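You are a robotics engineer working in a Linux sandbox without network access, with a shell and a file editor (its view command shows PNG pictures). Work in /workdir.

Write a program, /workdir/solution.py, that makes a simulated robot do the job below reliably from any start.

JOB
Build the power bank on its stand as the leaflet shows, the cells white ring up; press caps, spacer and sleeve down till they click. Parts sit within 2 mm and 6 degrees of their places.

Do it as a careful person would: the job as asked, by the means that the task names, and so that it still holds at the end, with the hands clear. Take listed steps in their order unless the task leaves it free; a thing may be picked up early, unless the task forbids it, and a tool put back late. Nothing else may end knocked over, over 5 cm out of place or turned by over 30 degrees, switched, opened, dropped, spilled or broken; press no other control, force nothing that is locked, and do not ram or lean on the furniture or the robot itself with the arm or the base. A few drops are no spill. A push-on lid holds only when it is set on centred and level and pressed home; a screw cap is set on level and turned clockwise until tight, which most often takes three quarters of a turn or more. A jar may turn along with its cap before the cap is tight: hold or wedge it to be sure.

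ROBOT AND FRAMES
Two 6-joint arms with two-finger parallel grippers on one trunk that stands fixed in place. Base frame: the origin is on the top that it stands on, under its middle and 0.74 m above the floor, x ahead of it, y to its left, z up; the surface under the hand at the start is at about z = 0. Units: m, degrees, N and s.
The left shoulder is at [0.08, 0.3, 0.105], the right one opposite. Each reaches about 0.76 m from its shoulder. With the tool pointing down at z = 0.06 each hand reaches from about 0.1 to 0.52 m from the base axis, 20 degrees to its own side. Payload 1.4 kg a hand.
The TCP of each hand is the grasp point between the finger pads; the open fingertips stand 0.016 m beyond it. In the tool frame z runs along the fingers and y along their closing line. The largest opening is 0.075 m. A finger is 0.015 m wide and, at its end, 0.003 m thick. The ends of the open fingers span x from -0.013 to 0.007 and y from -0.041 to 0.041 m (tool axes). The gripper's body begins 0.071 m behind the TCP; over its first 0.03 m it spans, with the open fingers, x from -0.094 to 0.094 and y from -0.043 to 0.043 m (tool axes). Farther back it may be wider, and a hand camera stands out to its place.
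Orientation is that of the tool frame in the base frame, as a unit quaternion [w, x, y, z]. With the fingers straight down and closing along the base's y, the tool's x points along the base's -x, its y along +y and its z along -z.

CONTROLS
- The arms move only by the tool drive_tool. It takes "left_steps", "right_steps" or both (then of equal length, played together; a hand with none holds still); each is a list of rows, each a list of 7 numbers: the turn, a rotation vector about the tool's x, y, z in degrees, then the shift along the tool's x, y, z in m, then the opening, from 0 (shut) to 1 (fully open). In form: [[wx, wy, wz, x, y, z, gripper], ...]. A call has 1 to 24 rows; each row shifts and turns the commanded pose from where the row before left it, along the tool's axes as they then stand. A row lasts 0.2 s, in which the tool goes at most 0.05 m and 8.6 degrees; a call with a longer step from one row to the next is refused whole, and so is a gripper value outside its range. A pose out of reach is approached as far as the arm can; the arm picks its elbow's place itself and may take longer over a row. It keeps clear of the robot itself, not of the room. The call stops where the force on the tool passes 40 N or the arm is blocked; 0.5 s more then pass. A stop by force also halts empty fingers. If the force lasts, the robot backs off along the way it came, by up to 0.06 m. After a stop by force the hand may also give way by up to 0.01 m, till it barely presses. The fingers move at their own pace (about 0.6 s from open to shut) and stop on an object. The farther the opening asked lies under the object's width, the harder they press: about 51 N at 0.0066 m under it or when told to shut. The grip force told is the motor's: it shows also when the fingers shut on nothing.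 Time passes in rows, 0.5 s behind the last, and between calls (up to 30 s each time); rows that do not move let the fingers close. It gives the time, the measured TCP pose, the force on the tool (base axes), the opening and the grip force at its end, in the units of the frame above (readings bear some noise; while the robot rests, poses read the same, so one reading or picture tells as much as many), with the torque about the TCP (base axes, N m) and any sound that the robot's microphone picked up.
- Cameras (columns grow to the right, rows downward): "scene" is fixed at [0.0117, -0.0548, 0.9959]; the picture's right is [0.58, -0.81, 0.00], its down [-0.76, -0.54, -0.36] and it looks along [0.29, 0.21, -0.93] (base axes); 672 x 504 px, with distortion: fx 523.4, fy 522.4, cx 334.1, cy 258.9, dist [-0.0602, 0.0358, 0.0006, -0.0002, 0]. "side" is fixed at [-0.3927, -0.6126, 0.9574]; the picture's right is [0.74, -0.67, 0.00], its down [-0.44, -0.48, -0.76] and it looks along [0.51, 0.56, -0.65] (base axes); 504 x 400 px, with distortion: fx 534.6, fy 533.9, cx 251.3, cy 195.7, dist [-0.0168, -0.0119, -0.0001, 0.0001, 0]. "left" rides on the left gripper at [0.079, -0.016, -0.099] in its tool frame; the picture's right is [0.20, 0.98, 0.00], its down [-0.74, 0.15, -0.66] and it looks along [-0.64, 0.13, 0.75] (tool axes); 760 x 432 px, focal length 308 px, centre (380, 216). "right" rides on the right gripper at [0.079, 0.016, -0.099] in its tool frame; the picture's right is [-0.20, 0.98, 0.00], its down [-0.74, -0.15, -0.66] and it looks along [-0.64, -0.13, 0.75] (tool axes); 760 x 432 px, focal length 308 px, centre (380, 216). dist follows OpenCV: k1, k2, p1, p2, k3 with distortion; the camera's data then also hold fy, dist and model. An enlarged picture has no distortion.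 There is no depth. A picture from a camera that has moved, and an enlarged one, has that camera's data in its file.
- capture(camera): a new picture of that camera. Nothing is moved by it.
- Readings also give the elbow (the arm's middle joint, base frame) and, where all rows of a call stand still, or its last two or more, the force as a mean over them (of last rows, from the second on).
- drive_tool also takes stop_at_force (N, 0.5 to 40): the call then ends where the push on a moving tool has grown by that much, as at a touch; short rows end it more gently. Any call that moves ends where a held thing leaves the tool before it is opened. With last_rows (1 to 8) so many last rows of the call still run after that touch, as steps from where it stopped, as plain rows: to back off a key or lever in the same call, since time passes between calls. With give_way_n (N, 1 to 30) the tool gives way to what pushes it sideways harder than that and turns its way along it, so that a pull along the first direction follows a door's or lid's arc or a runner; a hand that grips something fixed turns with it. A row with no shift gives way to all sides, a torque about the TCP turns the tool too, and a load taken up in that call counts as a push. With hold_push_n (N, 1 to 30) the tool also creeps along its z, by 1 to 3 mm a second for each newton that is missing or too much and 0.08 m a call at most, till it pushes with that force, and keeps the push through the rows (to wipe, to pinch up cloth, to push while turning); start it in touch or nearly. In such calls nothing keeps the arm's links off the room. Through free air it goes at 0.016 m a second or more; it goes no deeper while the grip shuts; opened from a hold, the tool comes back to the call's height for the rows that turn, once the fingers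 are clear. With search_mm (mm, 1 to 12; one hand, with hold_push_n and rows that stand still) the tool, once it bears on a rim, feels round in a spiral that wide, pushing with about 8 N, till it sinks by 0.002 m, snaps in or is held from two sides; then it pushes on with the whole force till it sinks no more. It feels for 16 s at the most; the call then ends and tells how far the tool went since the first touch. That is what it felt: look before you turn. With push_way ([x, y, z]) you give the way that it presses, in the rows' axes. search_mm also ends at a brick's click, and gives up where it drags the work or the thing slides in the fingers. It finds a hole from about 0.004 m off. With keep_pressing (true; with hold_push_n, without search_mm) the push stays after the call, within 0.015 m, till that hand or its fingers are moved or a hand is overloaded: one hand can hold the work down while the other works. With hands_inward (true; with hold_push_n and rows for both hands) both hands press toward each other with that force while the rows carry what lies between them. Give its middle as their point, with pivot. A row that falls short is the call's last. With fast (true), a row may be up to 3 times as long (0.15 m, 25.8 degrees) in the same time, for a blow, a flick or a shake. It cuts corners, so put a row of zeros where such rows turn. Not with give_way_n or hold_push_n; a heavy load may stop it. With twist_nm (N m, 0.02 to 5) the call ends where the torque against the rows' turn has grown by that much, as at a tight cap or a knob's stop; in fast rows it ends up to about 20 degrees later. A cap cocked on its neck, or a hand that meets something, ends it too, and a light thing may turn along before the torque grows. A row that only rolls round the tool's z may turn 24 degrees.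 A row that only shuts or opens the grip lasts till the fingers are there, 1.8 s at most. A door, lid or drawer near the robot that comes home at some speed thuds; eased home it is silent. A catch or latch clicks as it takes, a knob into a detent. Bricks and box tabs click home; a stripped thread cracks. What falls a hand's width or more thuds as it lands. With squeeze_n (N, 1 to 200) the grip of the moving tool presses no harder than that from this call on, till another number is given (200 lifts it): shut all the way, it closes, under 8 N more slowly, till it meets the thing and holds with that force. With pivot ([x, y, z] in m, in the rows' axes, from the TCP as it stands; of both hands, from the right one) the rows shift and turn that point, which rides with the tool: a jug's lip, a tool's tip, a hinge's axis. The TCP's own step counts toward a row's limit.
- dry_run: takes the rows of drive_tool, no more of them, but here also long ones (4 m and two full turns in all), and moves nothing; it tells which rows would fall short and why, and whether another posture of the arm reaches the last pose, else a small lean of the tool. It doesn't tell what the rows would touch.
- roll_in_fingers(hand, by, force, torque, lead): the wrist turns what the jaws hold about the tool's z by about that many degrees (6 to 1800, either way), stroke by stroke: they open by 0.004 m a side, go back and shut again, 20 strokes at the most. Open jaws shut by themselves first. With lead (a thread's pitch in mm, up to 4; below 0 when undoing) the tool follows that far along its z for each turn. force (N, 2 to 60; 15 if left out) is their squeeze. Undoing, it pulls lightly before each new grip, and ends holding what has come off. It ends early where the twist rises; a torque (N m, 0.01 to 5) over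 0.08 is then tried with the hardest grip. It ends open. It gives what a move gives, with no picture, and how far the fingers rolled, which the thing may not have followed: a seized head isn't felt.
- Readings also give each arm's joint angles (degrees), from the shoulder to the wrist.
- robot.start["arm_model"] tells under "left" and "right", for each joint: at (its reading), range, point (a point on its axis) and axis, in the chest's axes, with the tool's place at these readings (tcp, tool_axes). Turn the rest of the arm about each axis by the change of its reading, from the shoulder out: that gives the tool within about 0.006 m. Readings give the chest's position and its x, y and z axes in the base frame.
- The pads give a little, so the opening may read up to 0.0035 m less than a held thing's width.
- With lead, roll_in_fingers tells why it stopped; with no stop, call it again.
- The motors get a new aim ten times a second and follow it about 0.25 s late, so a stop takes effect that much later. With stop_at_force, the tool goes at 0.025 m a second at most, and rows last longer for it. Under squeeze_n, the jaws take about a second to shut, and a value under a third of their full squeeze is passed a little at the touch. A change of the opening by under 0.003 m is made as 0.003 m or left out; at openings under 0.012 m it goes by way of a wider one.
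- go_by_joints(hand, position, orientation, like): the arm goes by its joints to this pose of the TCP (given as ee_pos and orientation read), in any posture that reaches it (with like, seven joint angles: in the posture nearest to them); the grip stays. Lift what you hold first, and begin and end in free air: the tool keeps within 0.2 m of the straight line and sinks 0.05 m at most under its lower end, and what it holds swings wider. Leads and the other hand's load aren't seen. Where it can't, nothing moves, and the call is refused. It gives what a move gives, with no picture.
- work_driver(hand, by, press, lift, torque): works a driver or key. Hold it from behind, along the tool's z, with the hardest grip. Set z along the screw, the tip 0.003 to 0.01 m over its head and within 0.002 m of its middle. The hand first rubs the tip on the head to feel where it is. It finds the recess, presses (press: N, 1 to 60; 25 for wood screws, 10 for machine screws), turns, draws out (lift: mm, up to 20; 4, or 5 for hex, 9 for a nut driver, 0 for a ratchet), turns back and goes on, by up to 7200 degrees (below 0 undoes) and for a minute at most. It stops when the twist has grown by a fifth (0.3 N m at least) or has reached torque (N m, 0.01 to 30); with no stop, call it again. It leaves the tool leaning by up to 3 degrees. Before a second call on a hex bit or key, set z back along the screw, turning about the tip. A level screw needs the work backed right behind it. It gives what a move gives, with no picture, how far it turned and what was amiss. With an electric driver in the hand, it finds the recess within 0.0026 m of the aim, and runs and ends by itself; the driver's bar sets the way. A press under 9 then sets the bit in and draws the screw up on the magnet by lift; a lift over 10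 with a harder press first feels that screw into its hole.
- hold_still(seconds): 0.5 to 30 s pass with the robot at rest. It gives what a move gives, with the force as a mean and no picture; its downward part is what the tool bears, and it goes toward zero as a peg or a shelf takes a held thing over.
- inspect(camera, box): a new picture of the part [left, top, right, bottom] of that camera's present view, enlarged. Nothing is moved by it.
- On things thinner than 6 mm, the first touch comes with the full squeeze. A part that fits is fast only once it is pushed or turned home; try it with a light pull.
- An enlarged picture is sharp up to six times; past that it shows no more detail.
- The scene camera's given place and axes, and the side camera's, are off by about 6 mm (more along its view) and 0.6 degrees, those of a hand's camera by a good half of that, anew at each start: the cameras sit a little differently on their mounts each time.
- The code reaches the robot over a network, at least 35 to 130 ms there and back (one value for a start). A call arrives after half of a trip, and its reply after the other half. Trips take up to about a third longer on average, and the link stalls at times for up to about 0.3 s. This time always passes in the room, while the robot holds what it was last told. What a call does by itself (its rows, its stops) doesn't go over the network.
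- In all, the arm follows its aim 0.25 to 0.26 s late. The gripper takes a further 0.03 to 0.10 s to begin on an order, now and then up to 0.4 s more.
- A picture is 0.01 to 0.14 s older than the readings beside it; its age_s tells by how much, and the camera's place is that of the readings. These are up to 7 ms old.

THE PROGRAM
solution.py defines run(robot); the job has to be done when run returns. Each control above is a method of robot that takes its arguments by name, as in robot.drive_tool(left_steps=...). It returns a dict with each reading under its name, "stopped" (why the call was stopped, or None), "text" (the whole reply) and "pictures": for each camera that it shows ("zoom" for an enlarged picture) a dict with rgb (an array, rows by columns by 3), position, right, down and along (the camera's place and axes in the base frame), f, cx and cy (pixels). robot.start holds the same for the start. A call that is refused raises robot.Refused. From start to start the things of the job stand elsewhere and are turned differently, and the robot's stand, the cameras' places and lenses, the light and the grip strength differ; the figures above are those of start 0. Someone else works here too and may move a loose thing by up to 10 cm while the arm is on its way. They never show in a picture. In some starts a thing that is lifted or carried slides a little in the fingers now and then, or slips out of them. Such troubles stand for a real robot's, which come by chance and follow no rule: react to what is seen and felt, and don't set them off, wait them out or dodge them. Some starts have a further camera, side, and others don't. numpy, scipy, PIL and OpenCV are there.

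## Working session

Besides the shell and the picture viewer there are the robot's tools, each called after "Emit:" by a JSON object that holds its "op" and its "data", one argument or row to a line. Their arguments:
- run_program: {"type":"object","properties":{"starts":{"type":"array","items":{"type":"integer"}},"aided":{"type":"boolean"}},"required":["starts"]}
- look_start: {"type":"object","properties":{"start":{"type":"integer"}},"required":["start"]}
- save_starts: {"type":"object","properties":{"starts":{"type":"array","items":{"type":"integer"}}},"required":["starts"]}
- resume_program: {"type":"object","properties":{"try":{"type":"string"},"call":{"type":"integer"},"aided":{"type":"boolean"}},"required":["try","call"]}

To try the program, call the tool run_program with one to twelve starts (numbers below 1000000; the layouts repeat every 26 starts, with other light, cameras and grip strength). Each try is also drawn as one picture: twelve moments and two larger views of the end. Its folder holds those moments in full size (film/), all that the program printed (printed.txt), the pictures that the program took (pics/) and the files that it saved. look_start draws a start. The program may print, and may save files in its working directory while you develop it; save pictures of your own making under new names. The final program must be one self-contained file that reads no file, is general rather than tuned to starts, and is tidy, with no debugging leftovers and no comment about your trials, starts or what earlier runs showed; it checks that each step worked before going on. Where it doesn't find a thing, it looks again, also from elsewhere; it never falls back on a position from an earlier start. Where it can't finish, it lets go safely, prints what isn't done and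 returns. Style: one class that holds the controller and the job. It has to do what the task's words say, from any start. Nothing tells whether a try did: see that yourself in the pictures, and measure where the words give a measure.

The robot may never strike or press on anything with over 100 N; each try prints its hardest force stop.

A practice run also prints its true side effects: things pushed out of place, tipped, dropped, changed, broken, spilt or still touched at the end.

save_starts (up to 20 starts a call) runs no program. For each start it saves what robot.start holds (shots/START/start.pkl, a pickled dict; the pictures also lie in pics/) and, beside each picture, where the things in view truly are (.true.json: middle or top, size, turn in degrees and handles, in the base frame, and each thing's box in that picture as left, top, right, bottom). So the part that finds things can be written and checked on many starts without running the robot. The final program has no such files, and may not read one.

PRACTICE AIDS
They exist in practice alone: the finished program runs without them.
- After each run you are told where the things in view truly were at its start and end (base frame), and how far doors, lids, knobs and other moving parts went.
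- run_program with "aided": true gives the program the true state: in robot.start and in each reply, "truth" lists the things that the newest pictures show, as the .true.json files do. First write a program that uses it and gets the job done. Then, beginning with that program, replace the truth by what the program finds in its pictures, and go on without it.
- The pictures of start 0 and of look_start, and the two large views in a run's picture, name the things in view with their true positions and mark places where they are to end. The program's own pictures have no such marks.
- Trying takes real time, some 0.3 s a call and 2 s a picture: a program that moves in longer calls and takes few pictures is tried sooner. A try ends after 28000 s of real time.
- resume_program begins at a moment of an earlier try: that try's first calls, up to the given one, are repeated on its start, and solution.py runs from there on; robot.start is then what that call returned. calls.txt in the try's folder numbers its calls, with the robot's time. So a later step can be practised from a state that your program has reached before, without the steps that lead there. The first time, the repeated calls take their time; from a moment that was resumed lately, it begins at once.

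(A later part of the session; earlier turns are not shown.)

```bash
cd /workdir; wc -l src/*.py; cat dev/ed.py; cat src/a_geom.py src/b_arm.py
```

```text
   129 src/a_geom.py
    81 src/b_arm.py
    54 src/c_shapes.py
   392 src/d_vision.py
   105 src/e_room.py
   190 src/f_job.py
   681 src/g_class.py
   185 src/h_plan.py
   531 src/i_handle.py
  2348 total
def sub(f,a,b):
    import glob
    f=glob.glob('/workdir/src/'+f+'*.py')[0]
    s=open(f).read(); assert s.count(a)==1,(f,a[:60],s.count(a)); open(f,'w').write(s.replace(a,b))
def between(f,a,z,b):
    """replace from the start of a up to (not including) z"""
    import glob
    f=glob.glob('/workdir/src/'+f+'*.py')[0]
    s=open(f).read(); assert s.count(a)==1,(f,a[:60],s.count(a)); i=s.index(a); j=s.index(z,i+1) if z else len(s); open(f,'w').write(s[:i]+b+s[j:])
"""Builds the power bank on its stand with two soft, camera-guided arms."""
import itertools
from types import SimpleNamespace as Record

import cv2
import numpy as np
from scipy.linalg import block_diag
from scipy.ndimage import binary_opening, distance_transform_edt, grey_opening, map_coordinates
from scipy.spatial import ConvexHull
from scipy.spatial.transform import Rotation

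MM = 1e-3
DEG = np.pi / 180
EX, EY, EZ = np.eye(3)


# ---------------------------------------------------------------- rigid motions

def rot(v):
    """Rotation matrix of a rotation vector."""
    return cv2.Rodrigues(np.asarray(v, float))[0]


def rotvec(R):
    return Rotation.from_matrix(R).as_rotvec()


def frame(R=None, p=None):
    X = np.eye(4)
    if R is not None:
        X[:3, :3] = R
    if p is not None:
        X[:3, 3] = p
    return X


def shift(x=0.0, y=0.0, z=0.0):
    return frame(p=(x, y, z))


def turn(axis, angle):
    return frame(rot(axis * angle))


def flat(x, y, z, yaw):
    return frame(rot(EZ * yaw), (x, y, z))


def inv(X):
    return frame(X[:3, :3].T, -X[:3, :3].T @ X[:3, 3])


def apply(X, points):
    return np.asarray(points) @ X[:3, :3].T + X[:3, 3]


def nudge(X, d):
    """X shifted by d[:3] and turned by d[3:], both along its own axes."""
    return X @ frame(rot(d[3:]), d[:3])


def offset(A, B):
    """The d for which nudge(A, d) is B."""
    D = inv(A) @ B
    return np.r_[D[:3, 3], rotvec(D[:3, :3])]


def adjoint(X):
    """Carries a small shift and turn from the axes of X to those that X is given in."""
    R, p = X[:3, :3], X[:3, 3]
    return np.block([[R, np.cross(p, R.T).T], [np.zeros((3, 3)), R]])


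def spread(*sigma):
    """Covariance of a pose from three shifts in mm and three turns in degrees."""
    return np.diag(np.multiply(sigma, [MM] * 3 + [DEG] * 3) ** 2)


def yaw_of(X):
    return np.arctan2(X[1, 0], X[0, 0])


def tilt_of(X):
    return np.arccos(np.clip(X[2, 2], -1, 1))


def unit(v):
    return v / np.maximum(np.linalg.norm(v, axis=-1, keepdims=True), 1e-12)


# ---------------------------------------------------------------- shapes (given in mm)

def rounded(length, width, radius, z, x=0.0, y=0.0, steps=4):
    """Level outline of a rectangle with rounded corners."""
    points = []
    for k, (sx, sy) in enumerate(((1, 1), (-1, 1), (-1, -1), (1, -1))):
        a = (k + np.linspace(0, 1, steps + 1)) * np.pi / 2
        points.append(np.c_[x + sx * (length / 2 - radius) + radius * np.cos(a),
                            y + sy * (width / 2 - radius) + radius * np.sin(a), np.full(len(a), z)])
    return np.vstack(points) * MM


def disc(radius, z, x=0.0, y=0.0, steps=20, phase=0.0):
    a = (np.arange(steps) + phase) * 2 * np.pi / steps
    return np.c_[x + radius * np.cos(a), y + radius * np.sin(a), np.full(steps, z)] * MM


def slab(length, width, radius, z0, z1, bevel=0.0, x=0.0, y=0.0, steps=4):
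    """Corner points of an upright prism whose upper and lower edges are bevelled."""
    rings = [(0, z0 + bevel), (0, z1 - bevel)]
    if bevel:
        rings += [(0.3 * bevel, z0 + 0.3 * bevel), (0.3 * bevel, z1 - 0.3 * bevel), (bevel, z0), (bevel, z1)]
    return np.vstack([rounded(length - 2 * d, width - 2 * d, max(radius - d, 0.01), z, x, y, steps)
                      for d, z in rings])


def planes(points):
    """Bounding planes (outward normal, offset) of the convex hull of the points."""
    return np.unique(ConvexHull(points).equations.round(5), axis=0)


def hidden(eye, points, bounds, margin):
    """Which points lie behind or in a convex body, grown by the margin, as seen from the eye."""
    start = bounds[:, :3] @ eye + bounds[:, 3] - margin
    rate = (points - eye) @ bounds[:, :3].T
    t = -start / np.where(np.abs(rate) < 1e-12, 1e-12, rate)
    enter = np.where(rate < 0, t, 0).max(axis=1)
    leave = np.where(rate >= 0, t, 1).min(axis=1)
    return enter < np.minimum(leave, 1)


# ---------------------------------------------------------------- the arms

UPPER_ARM, FOREARM, WRIST_LINK = 0.264, np.array([0.245, 0.0, 0.06]), 0.074
SHOULDER = np.array([0.02, 0.0, 0.1051])
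WRIST_TO_TCP, WRIST_MOTOR = np.array([0.044, 0.0, 0.1662]), np.array([0.0, 0.0, 0.05])
TOOL_AT_ZERO = np.array([[0.0, 0.0, 1.0], [0.0, 1.0, 0.0], [-1.0, 0.0, 0.0]])
BASES = {'left': np.array([0.06, 0.3, 0.0]), 'right': np.array([0.06, -0.3, 0.0])}
OPEN = 0.075
LIMITS = np.array([[-145, -86, -84, -87, -86, -116], [145, 115, 82, 87, 86, 116]]) * DEG


def about(axis, angle):
    """Rotation matrices about the x (0), y (1) or z (2) axis for an array of angles."""
    R = np.zeros(np.shape(angle) + (3, 3))
    i, j = (axis + 1) % 3, (axis + 2) % 3
    R[..., axis, axis] = 1
    R[..., i, i] = R[..., j, j] = np.cos(angle)
    R[..., j, i] = np.sin(angle)
    R[..., i, j] = -R[..., j, i]
    return R


def chain(base, q):
    """Tool poses and the shoulder, elbow, forearm end, wrist and wrist motor points for arrays of joint angles."""
    q = np.asarray(q)
    R = about(2, q[..., 0])
    joints = [base + R @ SHOULDER]
    for k, link in ((1, EZ * UPPER_ARM), (2, FOREARM), (3, EX * WRIST_LINK)):
        R = R @ about(1, q[..., k])
        joints.append(joints[-1] + R @ link)
    joints.append(joints[-1] + R @ WRIST_MOTOR)
    R = R @ about(2, q[..., 4]) @ about(0, q[..., 5]) @ TOOL_AT_ZERO
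    X = np.zeros(q.shape[:-1] + (4, 4))
    X[..., :3, :3], X[..., :3, 3], X[..., 3, 3] = R, joints[3] + R @ WRIST_TO_TCP, 1
    return X, np.stack(joints, -2)


def forward(base, q):
    return chain(base, q)[0]


def inverse(base, X):
    """Joint angles (elbow up) for arrays of tool poses; NaN where the arm is too short."""
    R = X[..., :3, :3]
    w = X[..., :3, 3] - R @ WRIST_TO_TCP - base
    q1 = np.arctan2(w[..., 1], w[..., 0])
    M = about(2, -q1) @ R @ TOOL_AT_ZERO.T
    pitch = np.arctan2(-M[..., 2, 0], M[..., 0, 0])
    a = np.hypot(w[..., 0], w[..., 1]) - WRIST_LINK * np.cos(pitch) - SHOULDER[0]
    b = w[..., 2] + WRIST_LINK * np.sin(pitch) - SHOULDER[2]
    fore = np.linalg.norm(FOREARM)
    c = (a * a + b * b - UPPER_ARM ** 2 - fore ** 2) / (2 * UPPER_ARM * fore)
    bend = np.arccos(np.where(np.abs(c) < 0.98, c, np.nan))
    q2 = np.arctan2(a, b) - np.arctan2(fore * np.sin(bend), UPPER_ARM + fore * np.cos(bend))
    q3 = bend - np.arctan2(FOREARM[0], FOREARM[2])
    return np.stack([q1, q2, q3, pitch - q2 - q3, np.arcsin(np.clip(M[..., 1, 0], -1, 1)),
                     np.arctan2(-M[..., 1, 2], M[..., 1, 1])], -1)


def slack(q):
    """Distance of the joint angles from their nearest limit; negative where they are out of reach."""
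    return np.nan_to_num(np.minimum(q - LIMITS[0], LIMITS[1] - q).min(-1), nan=-1.0)


def steps(base, path):
    """The tool's shifts and turns from each posture to the next."""
    X = forward(base, path)
    return np.array([offset(A, B) for A, B in zip(X, X[1:])])


def strides(base, path):
    """The lengths of those shifts and turns, as shares of a comfortable row."""
    return np.linalg.norm(steps(base, path).reshape(-1, 2, 3), axis=2) / [0.045, 8 * DEG]


def jacobian(base, q):
    """Motion of the tool along and about its own axes for each joint."""
    X = forward(base, np.vstack([q, q + 1e-5 * np.eye(6)]))
    return np.array([offset(X[0], Y) for Y in X[1:]]).T / 1e-5
```

```bash
cd /workdir; cat src/c_shapes.py src/d_vision.py
```

```text
# ---------------------------------------------------------------- the parts

def model(bodies, loops=(), plain=False):
    """A thing as convex bodies and level loops on the first of them. Each comes with the colour
    weights under which its inside is brighter than its surroundings (None: its outline is unused).
    The bodies of a plain thing don't show against each other."""
    corners = np.vstack([points for points, _ in bodies])
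    return Record(bodies=bodies, loops=loops, plain=plain, bounds=[planes(points) for points, _ in bodies],
                  corners=corners[ConvexHull(corners).vertices], low=corners.min(0), high=corners.max(0),
                  middle=(corners.min(0) + corners.max(0)) / 2)


def jaws(width):
    """Both fingers and the gripper's body in the tool's axes."""
    tip = [(5.8, 0, 16), (-4.6, 0, 16), (7, 1.7, 15.4), (6.8, 2.73, 15), (-4.6, 2, 15.4),
           (5, 0, -3), (-21.3, 0, -3), (6.8, 5.9, -3), (-19, 4, -3)]
    root = [(7.5, 0, -2), (-21, 0, -2), (7.5, 6.5, -2), (-21, 6.5, -2), (-55, 0, -32),
            (7.5, 0, -57), (-95, 0, -45), (-95, 30, -45), (7.5, 31, -45), (7.5, 31, -57)]
    return model([((np.array(points) * MM + EY * (width / 2 + 0.18 * MM)) * [1, side, 1], weights)
                  for points, weights in ((tip, DARK), (root, None)) for side in (1, -1)] +
                 [(slab(104, 90, 1, -80, -56, x=-43, steps=1), None)])


DARK, LIGHT = (-0.25, -0.45, -0.3), (0.7, -0.1, 0.4)
ROW = np.arange(-2, 3) * 21.0
PINS, PORTS = (-47.0, 47.0), (-26.0, 26.0)
MODELS = {
    'stand': model([(slab(150.1, 80.1, 5.4, 13.4, 13.8), (-0.1, -0.9, 1))],
                   [(rounded(121, 37.4, 16.4, 17), (0.5, 0.5, 0)), (rounded(114.8, 30.8, 13.1, 16.5), (-0.5, -0.5, 0))]),
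    'holder': model([(slab(167.4, 43, 3, 0, 16), DARK)], [(disc(11, 16, x, steps=8, phase=0.5), DARK) for x in ROW * 32 / 21]),
    'foot cap': model([(np.vstack([slab(113.4, 29.4, 12.6, 0, 4.5, 0.6), slab(109.6, 26, 11, 5, 9.8, 0.3)]),
                        (-0.4, -0.4, -0.2))]),
    'plate': model([(slab(105.2, 21.4, 8.8, 0, 1.2), (1, -0.6, -0.4))] +
                   [(np.vstack([disc(5.8, 1.2, x), disc(5.2, 3, x)]), (-0.9, 0.1, 0.8)) for x in ROW]),
    'spacer': model([(slab(106.2, 22.2, 8.9, 0, 22, 0.25, steps=3), LIGHT)],
                    [(disc(9.8, 22, x, steps=12, phase=0.5), DARK) for x in ROW]),
    'cell': model([(np.vstack([disc(8.7, 0), disc(9.2, 0.5), disc(9.2, 63.4), disc(8.9, 63.8)]), (0.5, -1, 0.6)),
                   (np.vstack([disc(4.1, 64), disc(4.1, 65)]), None)], [(disc(7.33, 64.2), (0, 1, 0))]),
    'bridge': model([(slab(109.6, 25.4, 10.7, 0, 10.3, 1), (1, -1, 0))],
                    [(rounded(6.2, 12.2, 1, 10.4, x), (0, 0.5, 0.5)) for x in ROW]),
    'board': model([(slab(101.8, 18.5, 5.8, 0, 1.6), (-1, 0.7, -0.2))] +
                   [(slab(14.2, 6.6, 0.3, 1.6, 10.2, 0, x, steps=1), None) for x in PORTS],
                   [(disc(1.85, 1.6, x), (1, -0.6, 0)) for x in PINS] +
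                   [(rounded(12.6, 5, 0.1, 10.2, x, steps=1), DARK) for x in PORTS]),
    'sleeve': model([(slab(113.4, 29.4, 12.6, 0, 86), (-0.4, -0.6, 1))] +
                    [(slab(60.4, 0.1, 0.01, 35.7, 54, y=y, steps=1), (0.6, 0, -0.6)) for y in (-14.65, 14.65)],
                    [(rounded(111, 27, 11.4, z), (0.3, 0, -1)) for z in (0, 86)]),
    'top cap': model([(slab(113.4, 29.4, 12.6, 3.2, 7, 0.45), LIGHT), (slab(109.6, 26, 11, 0, 3.2), None)],
                     [(rounded(15.4, 7.4, 0.1, 7, x, steps=1), DARK) for x in PORTS] + [(disc(4.5, 7.5), DARK)]),
    'dust cap': model([(slab(20, 12, 2.6, 5, 9, 0.4), (1, -0.4, -0.6)), (slab(13.7, 6, 0.5, 0, 5), (1, -0.4, -0.6))],
                      plain=True),
}


# ---------------------------------------------------------------- pictures

TABLE_COLOUR = np.array([85.0, 125.0, 104.0], np.float32)


def table_gain(rgb):
    """Gains that bring the green table top to its usual colour; None where it doesn't show."""
    r, g, b = (pixels := rgb[::4, ::4].reshape(-1, 3).astype(np.float32)).T
    table = pixels[(g > 1.3 * r) & (g > 1.06 * b) & (b > 1.05 * r) & (g < 2.6 * r) & (g > 40) & (g < 250)]
    if len(table) < 0.04 * len(pixels):
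        return None
    lit = table[table[:, 1] >= np.median(table[:, 1])]
    return TABLE_COLOUR / np.median(lit, axis=0)


def camera_pose(picture):
    axes = np.c_[picture['right'], picture['down'], picture['along']]
    return frame(Rotation.from_matrix(axes).as_matrix(), picture['position'])


def pixels(view, points):
    """Where points in the camera's axes lie in the view."""
    return points[..., :2] / np.maximum(points[..., 2:], 1e-3) * view.f + view.centre


def rays(view, where):
    where = (np.asarray(where, float) - view.centre) / view.f
    return np.concatenate([where, np.ones_like(where[..., :1])], -1)


def inside(view, where, border=0):
    height, width = view.image.shape[:2]
    return np.all((where >= border) & (where <= [width - 1 - border, height - 1 - border]), -1)


def sample(image, where):
    where = np.asarray(where, np.float32)
    return cv2.remap(image, where[..., 0], where[..., 1], cv2.INTER_LINEAR, borderMode=cv2.BORDER_REPLICATE)


def shrunk(view, factor):
    if factor <= 1:
        return view
    image = cv2.resize(view.image, None, fx=1 / factor, fy=1 / factor, interpolation=cv2.INTER_AREA)
    return Record(image=image, f=view.f / factor, centre=(view.centre + 0.5) / factor - 0.5)


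def coarsened(view):
    """The view at the size at which its colours are read."""
    if not hasattr(view, 'coarse'):
        view.coarse = shrunk(view, view.f / 1050)
    return view.coarse


def cropped(view, where, margin):
    low = np.maximum(where.min(0) - margin, 0).astype(int)
    high = (where.max(0) + margin).astype(int)
    return Record(image=view.image[low[1]:high[1], low[0]:high[0]], f=view.f, centre=view.centre - low)


def outline(view, X, shape, step, blockers=()):
    """Points on the edges that the shape shows from pose X in the camera's axes, about a step of pixels
    apart, with their outward normals in the picture, their colour weights and the share that is in sight.
    Blockers are (pose in the camera's axes, model, margin)."""
    eye = inv(X)[:3, 3]
    lines = [(points, weights, k, True) for k, (points, weights) in enumerate(shape.bodies) if weights]
    lines += [(points, weights, 0, False) for points, weights in shape.loops
              if (eye[2] > points[0, 2]) == (points[0, 2] > 0)]
    found = []
    for points, weights, owner, hull in lines:
        seen = apply(X, points)
        where = pixels(view, seen)
        a = cv2.convexHull(where.astype(np.float32), returnPoints=False)[:, 0] if hull else np.arange(len(points))
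        b = np.roll(a, -1)
        along = where[b] - where[a]
        length = np.linalg.norm(along, axis=1) + 1e-9
        count = int(np.clip(length.sum() / step, 10, 400))
        run = (np.arange(count) + 0.5) * length.sum() / count
        k = np.searchsorted(np.cumsum(length), run)
        t = 1 + (run - np.cumsum(length)[k]) / length[k]
        t = (t * seen[a[k], 2] / (t * seen[a[k], 2] + (1 - t) * seen[b[k], 2]))[:, None]
        sense = np.sign(np.sum(where[a, 0] * where[b, 1] - where[a, 1] * where[b, 0]))
        found.append(np.c_[points[a[k]] * (1 - t) + points[b[k]] * t, sense * unit(along[k])[:, ::-1] * [1, -1],
                           np.tile(weights, (count, 1)), np.full(count, owner)])
    found = np.vstack(found)
    points, owner = found[:, :3], found[:, 8]
    shown = np.ones(len(points), bool)
    for k, bounds in enumerate(shape.bounds):
        shown &= (owner == k) | ~hidden(eye, points + unit(points - eye) * (0.03 if shape.plain else -MM), bounds, 0.15 * MM)
    seen = apply(X, points)
    clear = shown & inside(view, pixels(view, seen), 4) & (seen[:, 2] > 0.02)
    for Y, other, margin in blockers:
        ends = apply(inv(Y), seen - unit(seen) * (2.5 * margin + 0.5 * MM))
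        for bounds in other.bounds:
            clear &= ~hidden(inv(Y)[:3, 3], ends, bounds, margin)
    found = found[clear]
    return found[:, :3], found[:, 3:5], found[:, 5:8], clear.sum() / max(shown.sum(), 1)


def edge_offsets(view, where, normals, weights, reach):
    """How far along each normal the best edge of the wanted colour lies, and whether there is one."""
    steps = np.arange(-reach - 3, reach + 4)
    line = where[:, None] + steps[None, :, None] * normals[:, None]
    aside = 1.5 * (normals[:, ::-1] * [-1, 1])[:, None]
    profile = np.einsum('ijk,ik->ij', sum(sample(view.image, line + k * aside) for k in (-1, 0, 1)) / 3, weights)
    fall = (profile[:, :-4] + 2 * profile[:, 1:-3] - 2 * profile[:, 3:-1] - profile[:, 4:]) / 6
    steps = steps[3:-3]
    peak = (fall[:, 1:-1] >= fall[:, :-2]) & (fall[:, 1:-1] >= fall[:, 2:])
    score = np.where(peak, fall[:, 1:-1] * np.exp(-0.5 * (steps / (0.8 * reach)) ** 2), -1)
    i, j = np.arange(len(where)), score.argmax(1)
    before, best, after = fall[i, j], fall[i, j + 1], fall[i, j + 2]
    fine = np.clip(0.5 * (before - after) / np.minimum(before - 2 * best + after, -1e-6), -0.5, 0.5)
    return steps[j] + fine, (score[i, j] > 0) & (best > 3)


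def pixel_rates(view, X, points, normals):
    """How far edge points move along their normals in the picture as the pose is nudged."""
    seen = apply(X, points)
    g = np.c_[normals, -np.sum(normals * seen[:, :2], 1) / seen[:, 2]] * view.f / seen[:, 2:] @ X[:3, :3]
    return np.c_[g, np.cross(points, g)]


def rough_pose(view, X, shape, prior, blockers):
    """The best match of the outline among poses that the prior allows, and the step of that search in pixels."""
    middle = (shape.low + shape.high) / 2
    rates = pixel_rates(view, X, np.tile(middle, (2, 1)), np.eye(2))
    scatter = rates @ prior @ rates.T
    reach = min(3 * np.sqrt(np.linalg.eigvalsh(scatter)[-1]) + 3, 300)
    factor = max(1.0, reach / 18)
    small = shrunk(view, factor)
    smooth = cv2.GaussianBlur(small.image, (0, 0), 0.9)
    slopes = [cv2.Sobel(smooth, -1, 1, 0) / -8, cv2.Sobel(smooth, -1, 0, 1) / -8]
    span = np.arange(-round(reach / factor), round(reach / factor) + 1)
    moves = np.stack(np.meshgrid(span, span), -1).reshape(-1, 2)
    unlikely = 0.02 * np.sum(moves @ np.linalg.inv(scatter / factor ** 2 + np.eye(2)) * moves, 1)
    toward = unit(X[:3, :3].T @ apply(X, middle))
    radius = (shape.high - shape.low)[:2].max() / 2 * small.f / X[2, 3]

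    def tries(sigma):
        count = min(int(2.5 * sigma * radius / 2 + 0.5), 5)
        return np.linspace(-2.5 * sigma, 2.5 * sigma, 2 * count + 1) if count else [0.0]

    best = (-np.inf, X, moves[0] * 0)
    variances, axes = np.linalg.eigh(prior[3:, 3:])
    for angle, scale in itertools.product(tries(np.sqrt(variances[-1])),
                                          tries(np.sqrt(toward @ prior[:3, :3] @ toward) / X[2, 3])):
        Y = nudge(X, np.r_[toward * scale * X[2, 3], axes[:, -1] * angle])
        points, normals, weights, _ = outline(small, Y, shape, max(2, radius / 9), blockers)
        if len(points) < 6:
            continue
        where = pixels(small, apply(Y, points))[:, None] + moves
        score = np.zeros(len(moves))
        for w in np.unique(weights, axis=0):
            these = np.all(weights == w, 1)
            fall = sum(sample(slope @ w.astype(np.float32), where[these]) * normals[these, k, None]
                       for k, slope in enumerate(slopes))
            score += np.clip(fall, -3, 6).sum(0)
        score = score / len(points) - unlikely
        if score.max() > best[0]:
            best = (score.max(), Y, moves[score.argmax()])
    _, Y, move = best
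    ray = unit(apply(Y, middle))
    swing = frame(rot(np.cross(ray, unit(rays(small, pixels(small, ray) + move)))))
    d = offset(X, Y) + prior @ rates.T @ np.linalg.solve(scatter + 1e-3 * np.eye(2), move * factor)
    Z = nudge(X, d)
    Z[:3, 3] += unit(apply(swing @ Y, middle)) * np.linalg.norm(apply(Z, middle)) - apply(Z, middle)
    return Z, factor


def fit_pose(view, X, shape, prior, blockers=()):
    """Fits the shape's edges to the view, starting from the expected pose X with its covariance.
    Gives the pose, the information that the picture holds about it, its pull against the expectation,
    the matched share of the edges in sight, and the share that is in sight; None where next to nothing is."""
    points, normals, _, _ = outline(view, X, shape, 12, blockers)
    if len(points) < 5:
        return None
    rates = pixel_rates(view, X, points, normals)
    reach = 2.5 * np.sqrt(np.sum(rates @ prior * rates, 1).mean())
    view = cropped(view, pixels(view, apply(X, shape.corners)), 3 * reach + 20)
    Y = X
    if reach > 9:
        Y, factor = rough_pose(view, X, shape, prior, blockers)
        reach = 4 * factor
    stiffness = np.linalg.inv(prior)
    for reach in (max(reach, 4), max(reach / 1.5, 4), max(reach / 2.5, 3), max(reach / 4, 3), 3):
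        level = shrunk(view, reach / 7)
        reach = int(round(min(reach, 7)))
        points, normals, weights, share = outline(level, Y, shape, 4, blockers)
        if len(points) < 8:
            return None
        where = pixels(level, apply(Y, points))
        offsets, good = edge_offsets(level, where, normals, weights, reach)
        goal = where + offsets[:, None] * normals
        for _ in range(3):
            miss = np.sum((goal - pixels(level, apply(Y, points))) * normals, 1)
            rates = pixel_rates(level, Y, points, normals)
            w = good / (1 + (miss / (0.35 * reach)) ** 2) ** 2 * min(1.0, 60 / len(points))
            information = rates.T @ (rates * w[:, None])
            Y = nudge(Y, np.linalg.solve(information + stiffness, rates.T @ (w * miss) + stiffness @ offset(Y, X)))
    close = max(1.2, 0.3 * MM * view.f / Y[2, 3])
    return Record(pose=Y, information=information, pull=stiffness @ offset(X, Y),
                  match=np.mean(good & (np.abs(miss) < close)), share=share, count=len(points))


def cell_end(view, X):
    """Which end of a cell shows where the pose X has its top: 1 for the white ring round the nub, -1 for the
    plain metal one, and 0 where it faces away."""
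    where = pixels(view, apply(X, [disc(radius, 64.3) for radius in np.linspace(2.5, 5.8, 10)]))
    if unit(inv(X)[:3, 3] - EZ * 0.064)[2] < 0.2 or not inside(view, where).all():
        return 0
    white = sample(view.image, where).min(-1)
    return np.sign(np.median(np.ptp(white, axis=0)) / white.mean() - 0.15)


def mosaic(whole, tiles, zoom):
    """One undistorted view from enlarged pictures of the same camera, evened out in brightness."""
    height, width = np.multiply(whole['rgb'].shape[:2], zoom)
    view = Record(image=np.zeros((height, width, 3), np.float32), f=whole['f'] * zoom,
                  centre=np.array([whole['cx'], whole['cy']]) * zoom - 0.5)
    gain = table_gain(whole['rgb'])
    gain = np.ones(3) if gain is None else gain
    for tile in tiles:
        k = view.f / tile['f']
        move = np.c_[np.eye(2) * k, view.centre - k * (np.array([tile['cx'], tile['cy']]) - 0.5)]
        rgb = tile['rgb'].astype(np.float32)
        same = cv2.warpAffine(whole['rgb'], np.c_[np.eye(2) * zoom / k, (0.5 * (zoom - 1) - move[:, 2]) / k],
                              rgb.shape[1::-1], borderMode=cv2.BORDER_REPLICATE)
        rgb *= (gain * np.median((same[::6, ::6] + 1.0) / (rgb[::6, ::6] + 1.0))).astype(np.float32)
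        cv2.warpAffine(rgb, move, (int(width), int(height)), view.image, borderMode=cv2.BORDER_TRANSPARENT)
    return view


# ---------------------------------------------------------------- finding things

# Ranges of log(red / green), log(blue / green) and brightness.
COLOURS = {
    'table': ((-0.56, -0.24), (-0.3, -0.09), (35, 255)),
    'card': ((0.03, 0.24), (-0.33, -0.1), (45, 230)),
    'stand': ((-0.17, -0.035), (0.02, 0.16), (50, 170)),
    'holder': ((-0.12, 0.12), (-0.12, 0.12), (0, 80)),
    'foot cap': ((-0.2, 0.2), (-0.25, 0.2), (0, 62)),
    'plate': ((0.26, 0.65), (-0.55, -0.17), (60, 400)),
    'spacer': ((-0.1, 0.09), (-0.14, 0.02), (105, 400)),
    'cell': ((0.05, 0.8), (0.35, 1.3), (35, 400)),
    'bridge': ((0.8, 2.5), (-0.45, 0.25), (55, 400)),
    'board': ((-1.3, -0.45), (-0.7, -0.31), (35, 200)),
    'sleeve': ((-1.6, -0.25), (0.17, 1.0), (25, 400)),
    'top cap': ((-0.07, 0.05), (-0.045, 0.06), (100, 400)),
    'dust cap': ((0.42, 1.0), (-1.6, -0.65), (70, 400)),
}
BENCH = np.array([[-0.1, -0.62], [0.64, 0.82]])


def coloured(view, *names):
    """Mask of the pixels that have one of the named colours."""
    if not hasattr(view, 'tints'):
        r, g, b = cv2.split(cv2.GaussianBlur(view.image, (0, 0), 0.8) + 1)
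        view.tints = cv2.merge([np.log(r / g), np.log(b / g), np.maximum(np.maximum(r, g), b)])
    return np.any([cv2.inRange(view.tints, *np.transpose(COLOURS[name])) for name in names], 0)


def lookup(view, mask, points):
    """The mask's value at points given in the camera's axes; 0 outside the view."""
    scale = view.f / np.maximum(points[..., 2], 1e-3)
    u, v = (np.rint(points[..., k] * scale + view.centre[k]).astype(int) for k in (0, 1))
    within = (u >= 0) & (v >= 0) & (u < mask.shape[1]) & (v < mask.shape[0]) & (points[..., 2] > 0.02)
    return within * mask[v * within, u * within]


def likely_places(view, eye, kind, rest, count):
    """Places at which the resting thing's colour fills its outline and the bench shows round it, best first."""
    to_camera = inv(eye)
    corners = apply(rest, MODELS[kind].corners)
    low, high = corners.min(0), corners.max(0)
    size = (high - low)[:2] / 2
    heights = (0.8 * high[2], 0.45 * high[2]) if high[2] > 0.04 else (high[2],)
    scale = view.f / max(eye[2, 3], 0.1)
    kernel = cv2.getStructuringElement(cv2.MORPH_ELLIPSE, (2 * int(scale * min(0.013, size.min() * 1.15)) + 1,) * 2)
    ground, tinted = coloured(view, 'card', *['table'] * (low[2] < 0.01)), coloured(view, kind)
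    if kind == 'cell':  # from above, little but its white top shows
        own = (cv2.dilate(tinted.astype(np.uint8), kernel) > 0) & ~ground
    else:
        speck = np.ones((1, 1) if kind == 'spacer' else (2, 2), np.uint8)
        own = cv2.morphologyEx(cv2.morphologyEx(tinted.astype(np.uint8), cv2.MORPH_OPEN, speck), cv2.MORPH_CLOSE, kernel) > 0
    way = rays(view, np.argwhere(own[::2, ::2])[:, ::-1] * 2) @ eye[:3, :3].T
    way = way[way[:, 2] < -0.1]
    pitch = np.clip(size.min() / 3, 3 * MM, 7 * MM)
    spots = np.rint((eye[:2, 3] + way[:, :2] * (heights[0] - eye[2, 3]) / way[:, 2:]) / pitch)
    spots = np.unique(spots @ [1, 1j]) * pitch
    spots = np.c_[spots.real, spots.imag, np.zeros(len(spots))]
    spots = spots[np.all((spots[:, :2] > BENCH[0]) & (spots[:, :2] < BENCH[1]), 1)]
    square = np.stack(np.meshgrid(np.linspace(-0.85, 0.85, 6), np.linspace(-0.7, 0.7, 3)), -1).reshape(-1, 2)
    border = np.array([(x, y) for x in np.linspace(-1, 1, 5) for y in (-1, 0, 1) if max(abs(x), abs(y)) == 1])
    within = np.vstack([np.c_[square * size, np.full(len(square), z)] for z in heights])
    around = [np.c_[border * (size + 7 * MM), np.full(len(border), z)] for z in (low[2], high[2])]
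    yaws = np.arange(0, np.pi, 10 * DEG) if size.max() > 1.2 * size.min() else np.zeros(1)
    scores = np.zeros((len(spots), len(yaws)))
    middles = apply(to_camera, spots)[:, None].astype(np.float32)
    for k, yaw in enumerate(yaws):
        R = to_camera[:3, :3] @ rot(EZ * yaw)
        clear = np.any([lookup(view, ground, middles + ring @ R.T) for ring in around], 0).mean(1)
        some = clear > 0.3
        spill = np.all([lookup(view, tinted, middles[some] + ring @ R.T) for ring in around], 0).mean(1)
        scores[some, k] = (lookup(view, own, middles[some] + within @ R.T).mean(1) - spill) * (0.3 + 0.7 * clear[some])
    places = []
    while len(places) < count and scores.size and scores.max() > 0.3:
        i, k = np.unravel_index(scores.argmax(), scores.shape)
        places.append(flat(*spots[i], yaws[k]))
        scores[np.linalg.norm(spots - spots[i], axis=1) < max(size.max(), 0.017)] = 0
    return places


def silhouette(view, X, shape, margin):
    """Mask of the pixels within a margin of a shape that has the pose X in the camera's axes."""
    mask, corners = np.zeros(view.image.shape[:2], np.uint8), apply(X, shape.corners)
    if corners[:, 2].min() > 0.03:
        hull = cv2.convexHull(np.rint(pixels(view, corners)).astype(np.int32))
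        cv2.fillConvexPoly(mask, hull, 1)
        cv2.polylines(mask, [hull], True, 1, int(2 * margin * view.f / corners[:, 2].mean()) + 1)
    return mask > 0


def grown(mask, by):
    """The mask widened by so many pixels."""
    return cv2.distanceTransform((~mask).astype(np.uint8), cv2.DIST_L2, 3) <= by


def colour_votes(view, kind, explained, scale):
    """How much each pixel speaks for a thing of that kind: its colour does, unless the patch is too wide or
    is explained by something else, and bare ground speaks against it. The scale is in pixels to the metre."""
    size = (MODELS[kind].high - MODELS[kind].low) * scale
    own = cv2.morphologyEx((coloured(view, kind) & ~explained).astype(np.uint8), cv2.MORPH_OPEN, np.ones((2, 2), np.uint8)) > 0
    gap, wide = min(0.011 * scale, 0.45 * size[1]), 0.8 * np.linalg.norm(np.sort(size)[:2])
    own = ~grown(~grown(own, gap), gap)
    own &= ~grown(~grown(~own, wide), 1.5 * wide)
    return np.where(own, 1, np.where(coloured(view, 'table', 'card'), -1, -0.25 * ~explained)).astype(np.float32)


def skin(shape, dice, count=120):
    """Points all over a shape, counted from its middle, and the outward area that each stands for."""
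    hull = ConvexHull(shape.corners - shape.middle)
    corners = hull.points[hull.simplices]
    areas = np.linalg.norm(np.cross(corners[:, 1] - corners[:, 0], corners[:, 2] - corners[:, 0]), axis=1) / 2
    faces = np.searchsorted(np.cumsum(areas), (np.arange(count) + 0.5) * areas.sum() / count)
    return np.einsum('ij,ijk->ik', dice.dirichlet(np.ones(3), count), corners[faces]), hull.equations[faces, :3] / count


def likely_poses(sights, shape, rests, region, apart):
    """Poses, however tilted, in which a shape covers the most votes of all the sights, with their merits, best
    first. A sight is a view, its camera's pose and its votes; the region is a box for the shape's middle."""
    dice = np.random.default_rng(0)
    points, areas = np.float32(skin(shape, dice))

    def merit(turns, middles):
        R = np.float32(np.swapaxes(turns.as_matrix(), 1, 2))
        where, facing = points @ R + np.float32(middles[:, None]), areas @ R
        lowest = where[..., 2].min(1)
        total = -(np.minimum(lowest, 0) / 0.02) ** 2 - 0.5 * np.abs(lowest) - 10 * np.abs(middles - middles.clip(*region)).sum(1)
        for view, eye, votes in sights:
            ray = where - np.float32(eye[:3, 3])
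            shown = np.maximum(-np.sum(facing * unit(ray), -1), 0)
            total += np.sum(shown * lookup(view, votes, ray @ np.float32(eye[:3, :3])), 1)
        return total

    middles = [region.mean(0)]
    for view, eye, votes in sights:
        way = rays(view, dice.permutation(np.argwhere(votes > 0))[:, ::-1]) @ eye[:3, :3].T
        way = np.tile(way[way[:, 2] < -0.2], (1 + 4000 // (len(way) + 1), 1))
        heights = region[0, 2] + np.ptp(region[:, 2]) * dice.random((len(way), 1)) ** 2
        spots = eye[:3, 3] + way * (heights - eye[2, 3]) / way[:, 2:]
        middles += list(spots[np.all(spots == spots.clip(*region), 1)][:4000])
    middles = np.array(middles)
    turns = (Rotation.from_euler('xyz', dice.normal(0, [0.15, 0.15, 20], middles.shape))
             * Rotation.from_matrix(dice.choice(rests, len(middles))[:, :3, :3]))
    scores, chosen = merit(turns, middles), []
    for _ in range(32):
        chosen.append(scores.argmax())
        scores[np.linalg.norm(middles - middles[chosen[-1]], axis=1) < 0.04] -= 0.03
        scores[chosen[-1]] = -np.inf
    turns, middles, parents = turns[chosen], middles[chosen], np.repeat(np.arange(32), 40)
    for scale in np.geomspace(1, 0.06, 22):
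        steps = dice.normal(0, scale, (len(parents), 6)) * dice.random((len(parents), 6)) ** 2 * np.repeat([0.025, 0.7], 3)
        steps[::40] = 0
        turns, middles = Rotation.from_rotvec(steps[:, 3:]) * turns[parents], middles[parents] + steps[:, :3]
        scores = merit(turns, middles)
        best = np.arange(32) * 40 + scores.reshape(32, 40).argmax(1)
        best = best[np.argsort(-scores[best])]
        turns, middles, scores = turns[best], middles[best], scores[best]
    return [(frame(turns[k].as_matrix(), middles[k]) @ shift(*-shape.middle), scores[k]) for k in range(32)
            if np.all(np.linalg.norm(middles[:k] - middles[k], axis=1) > apart)]
```

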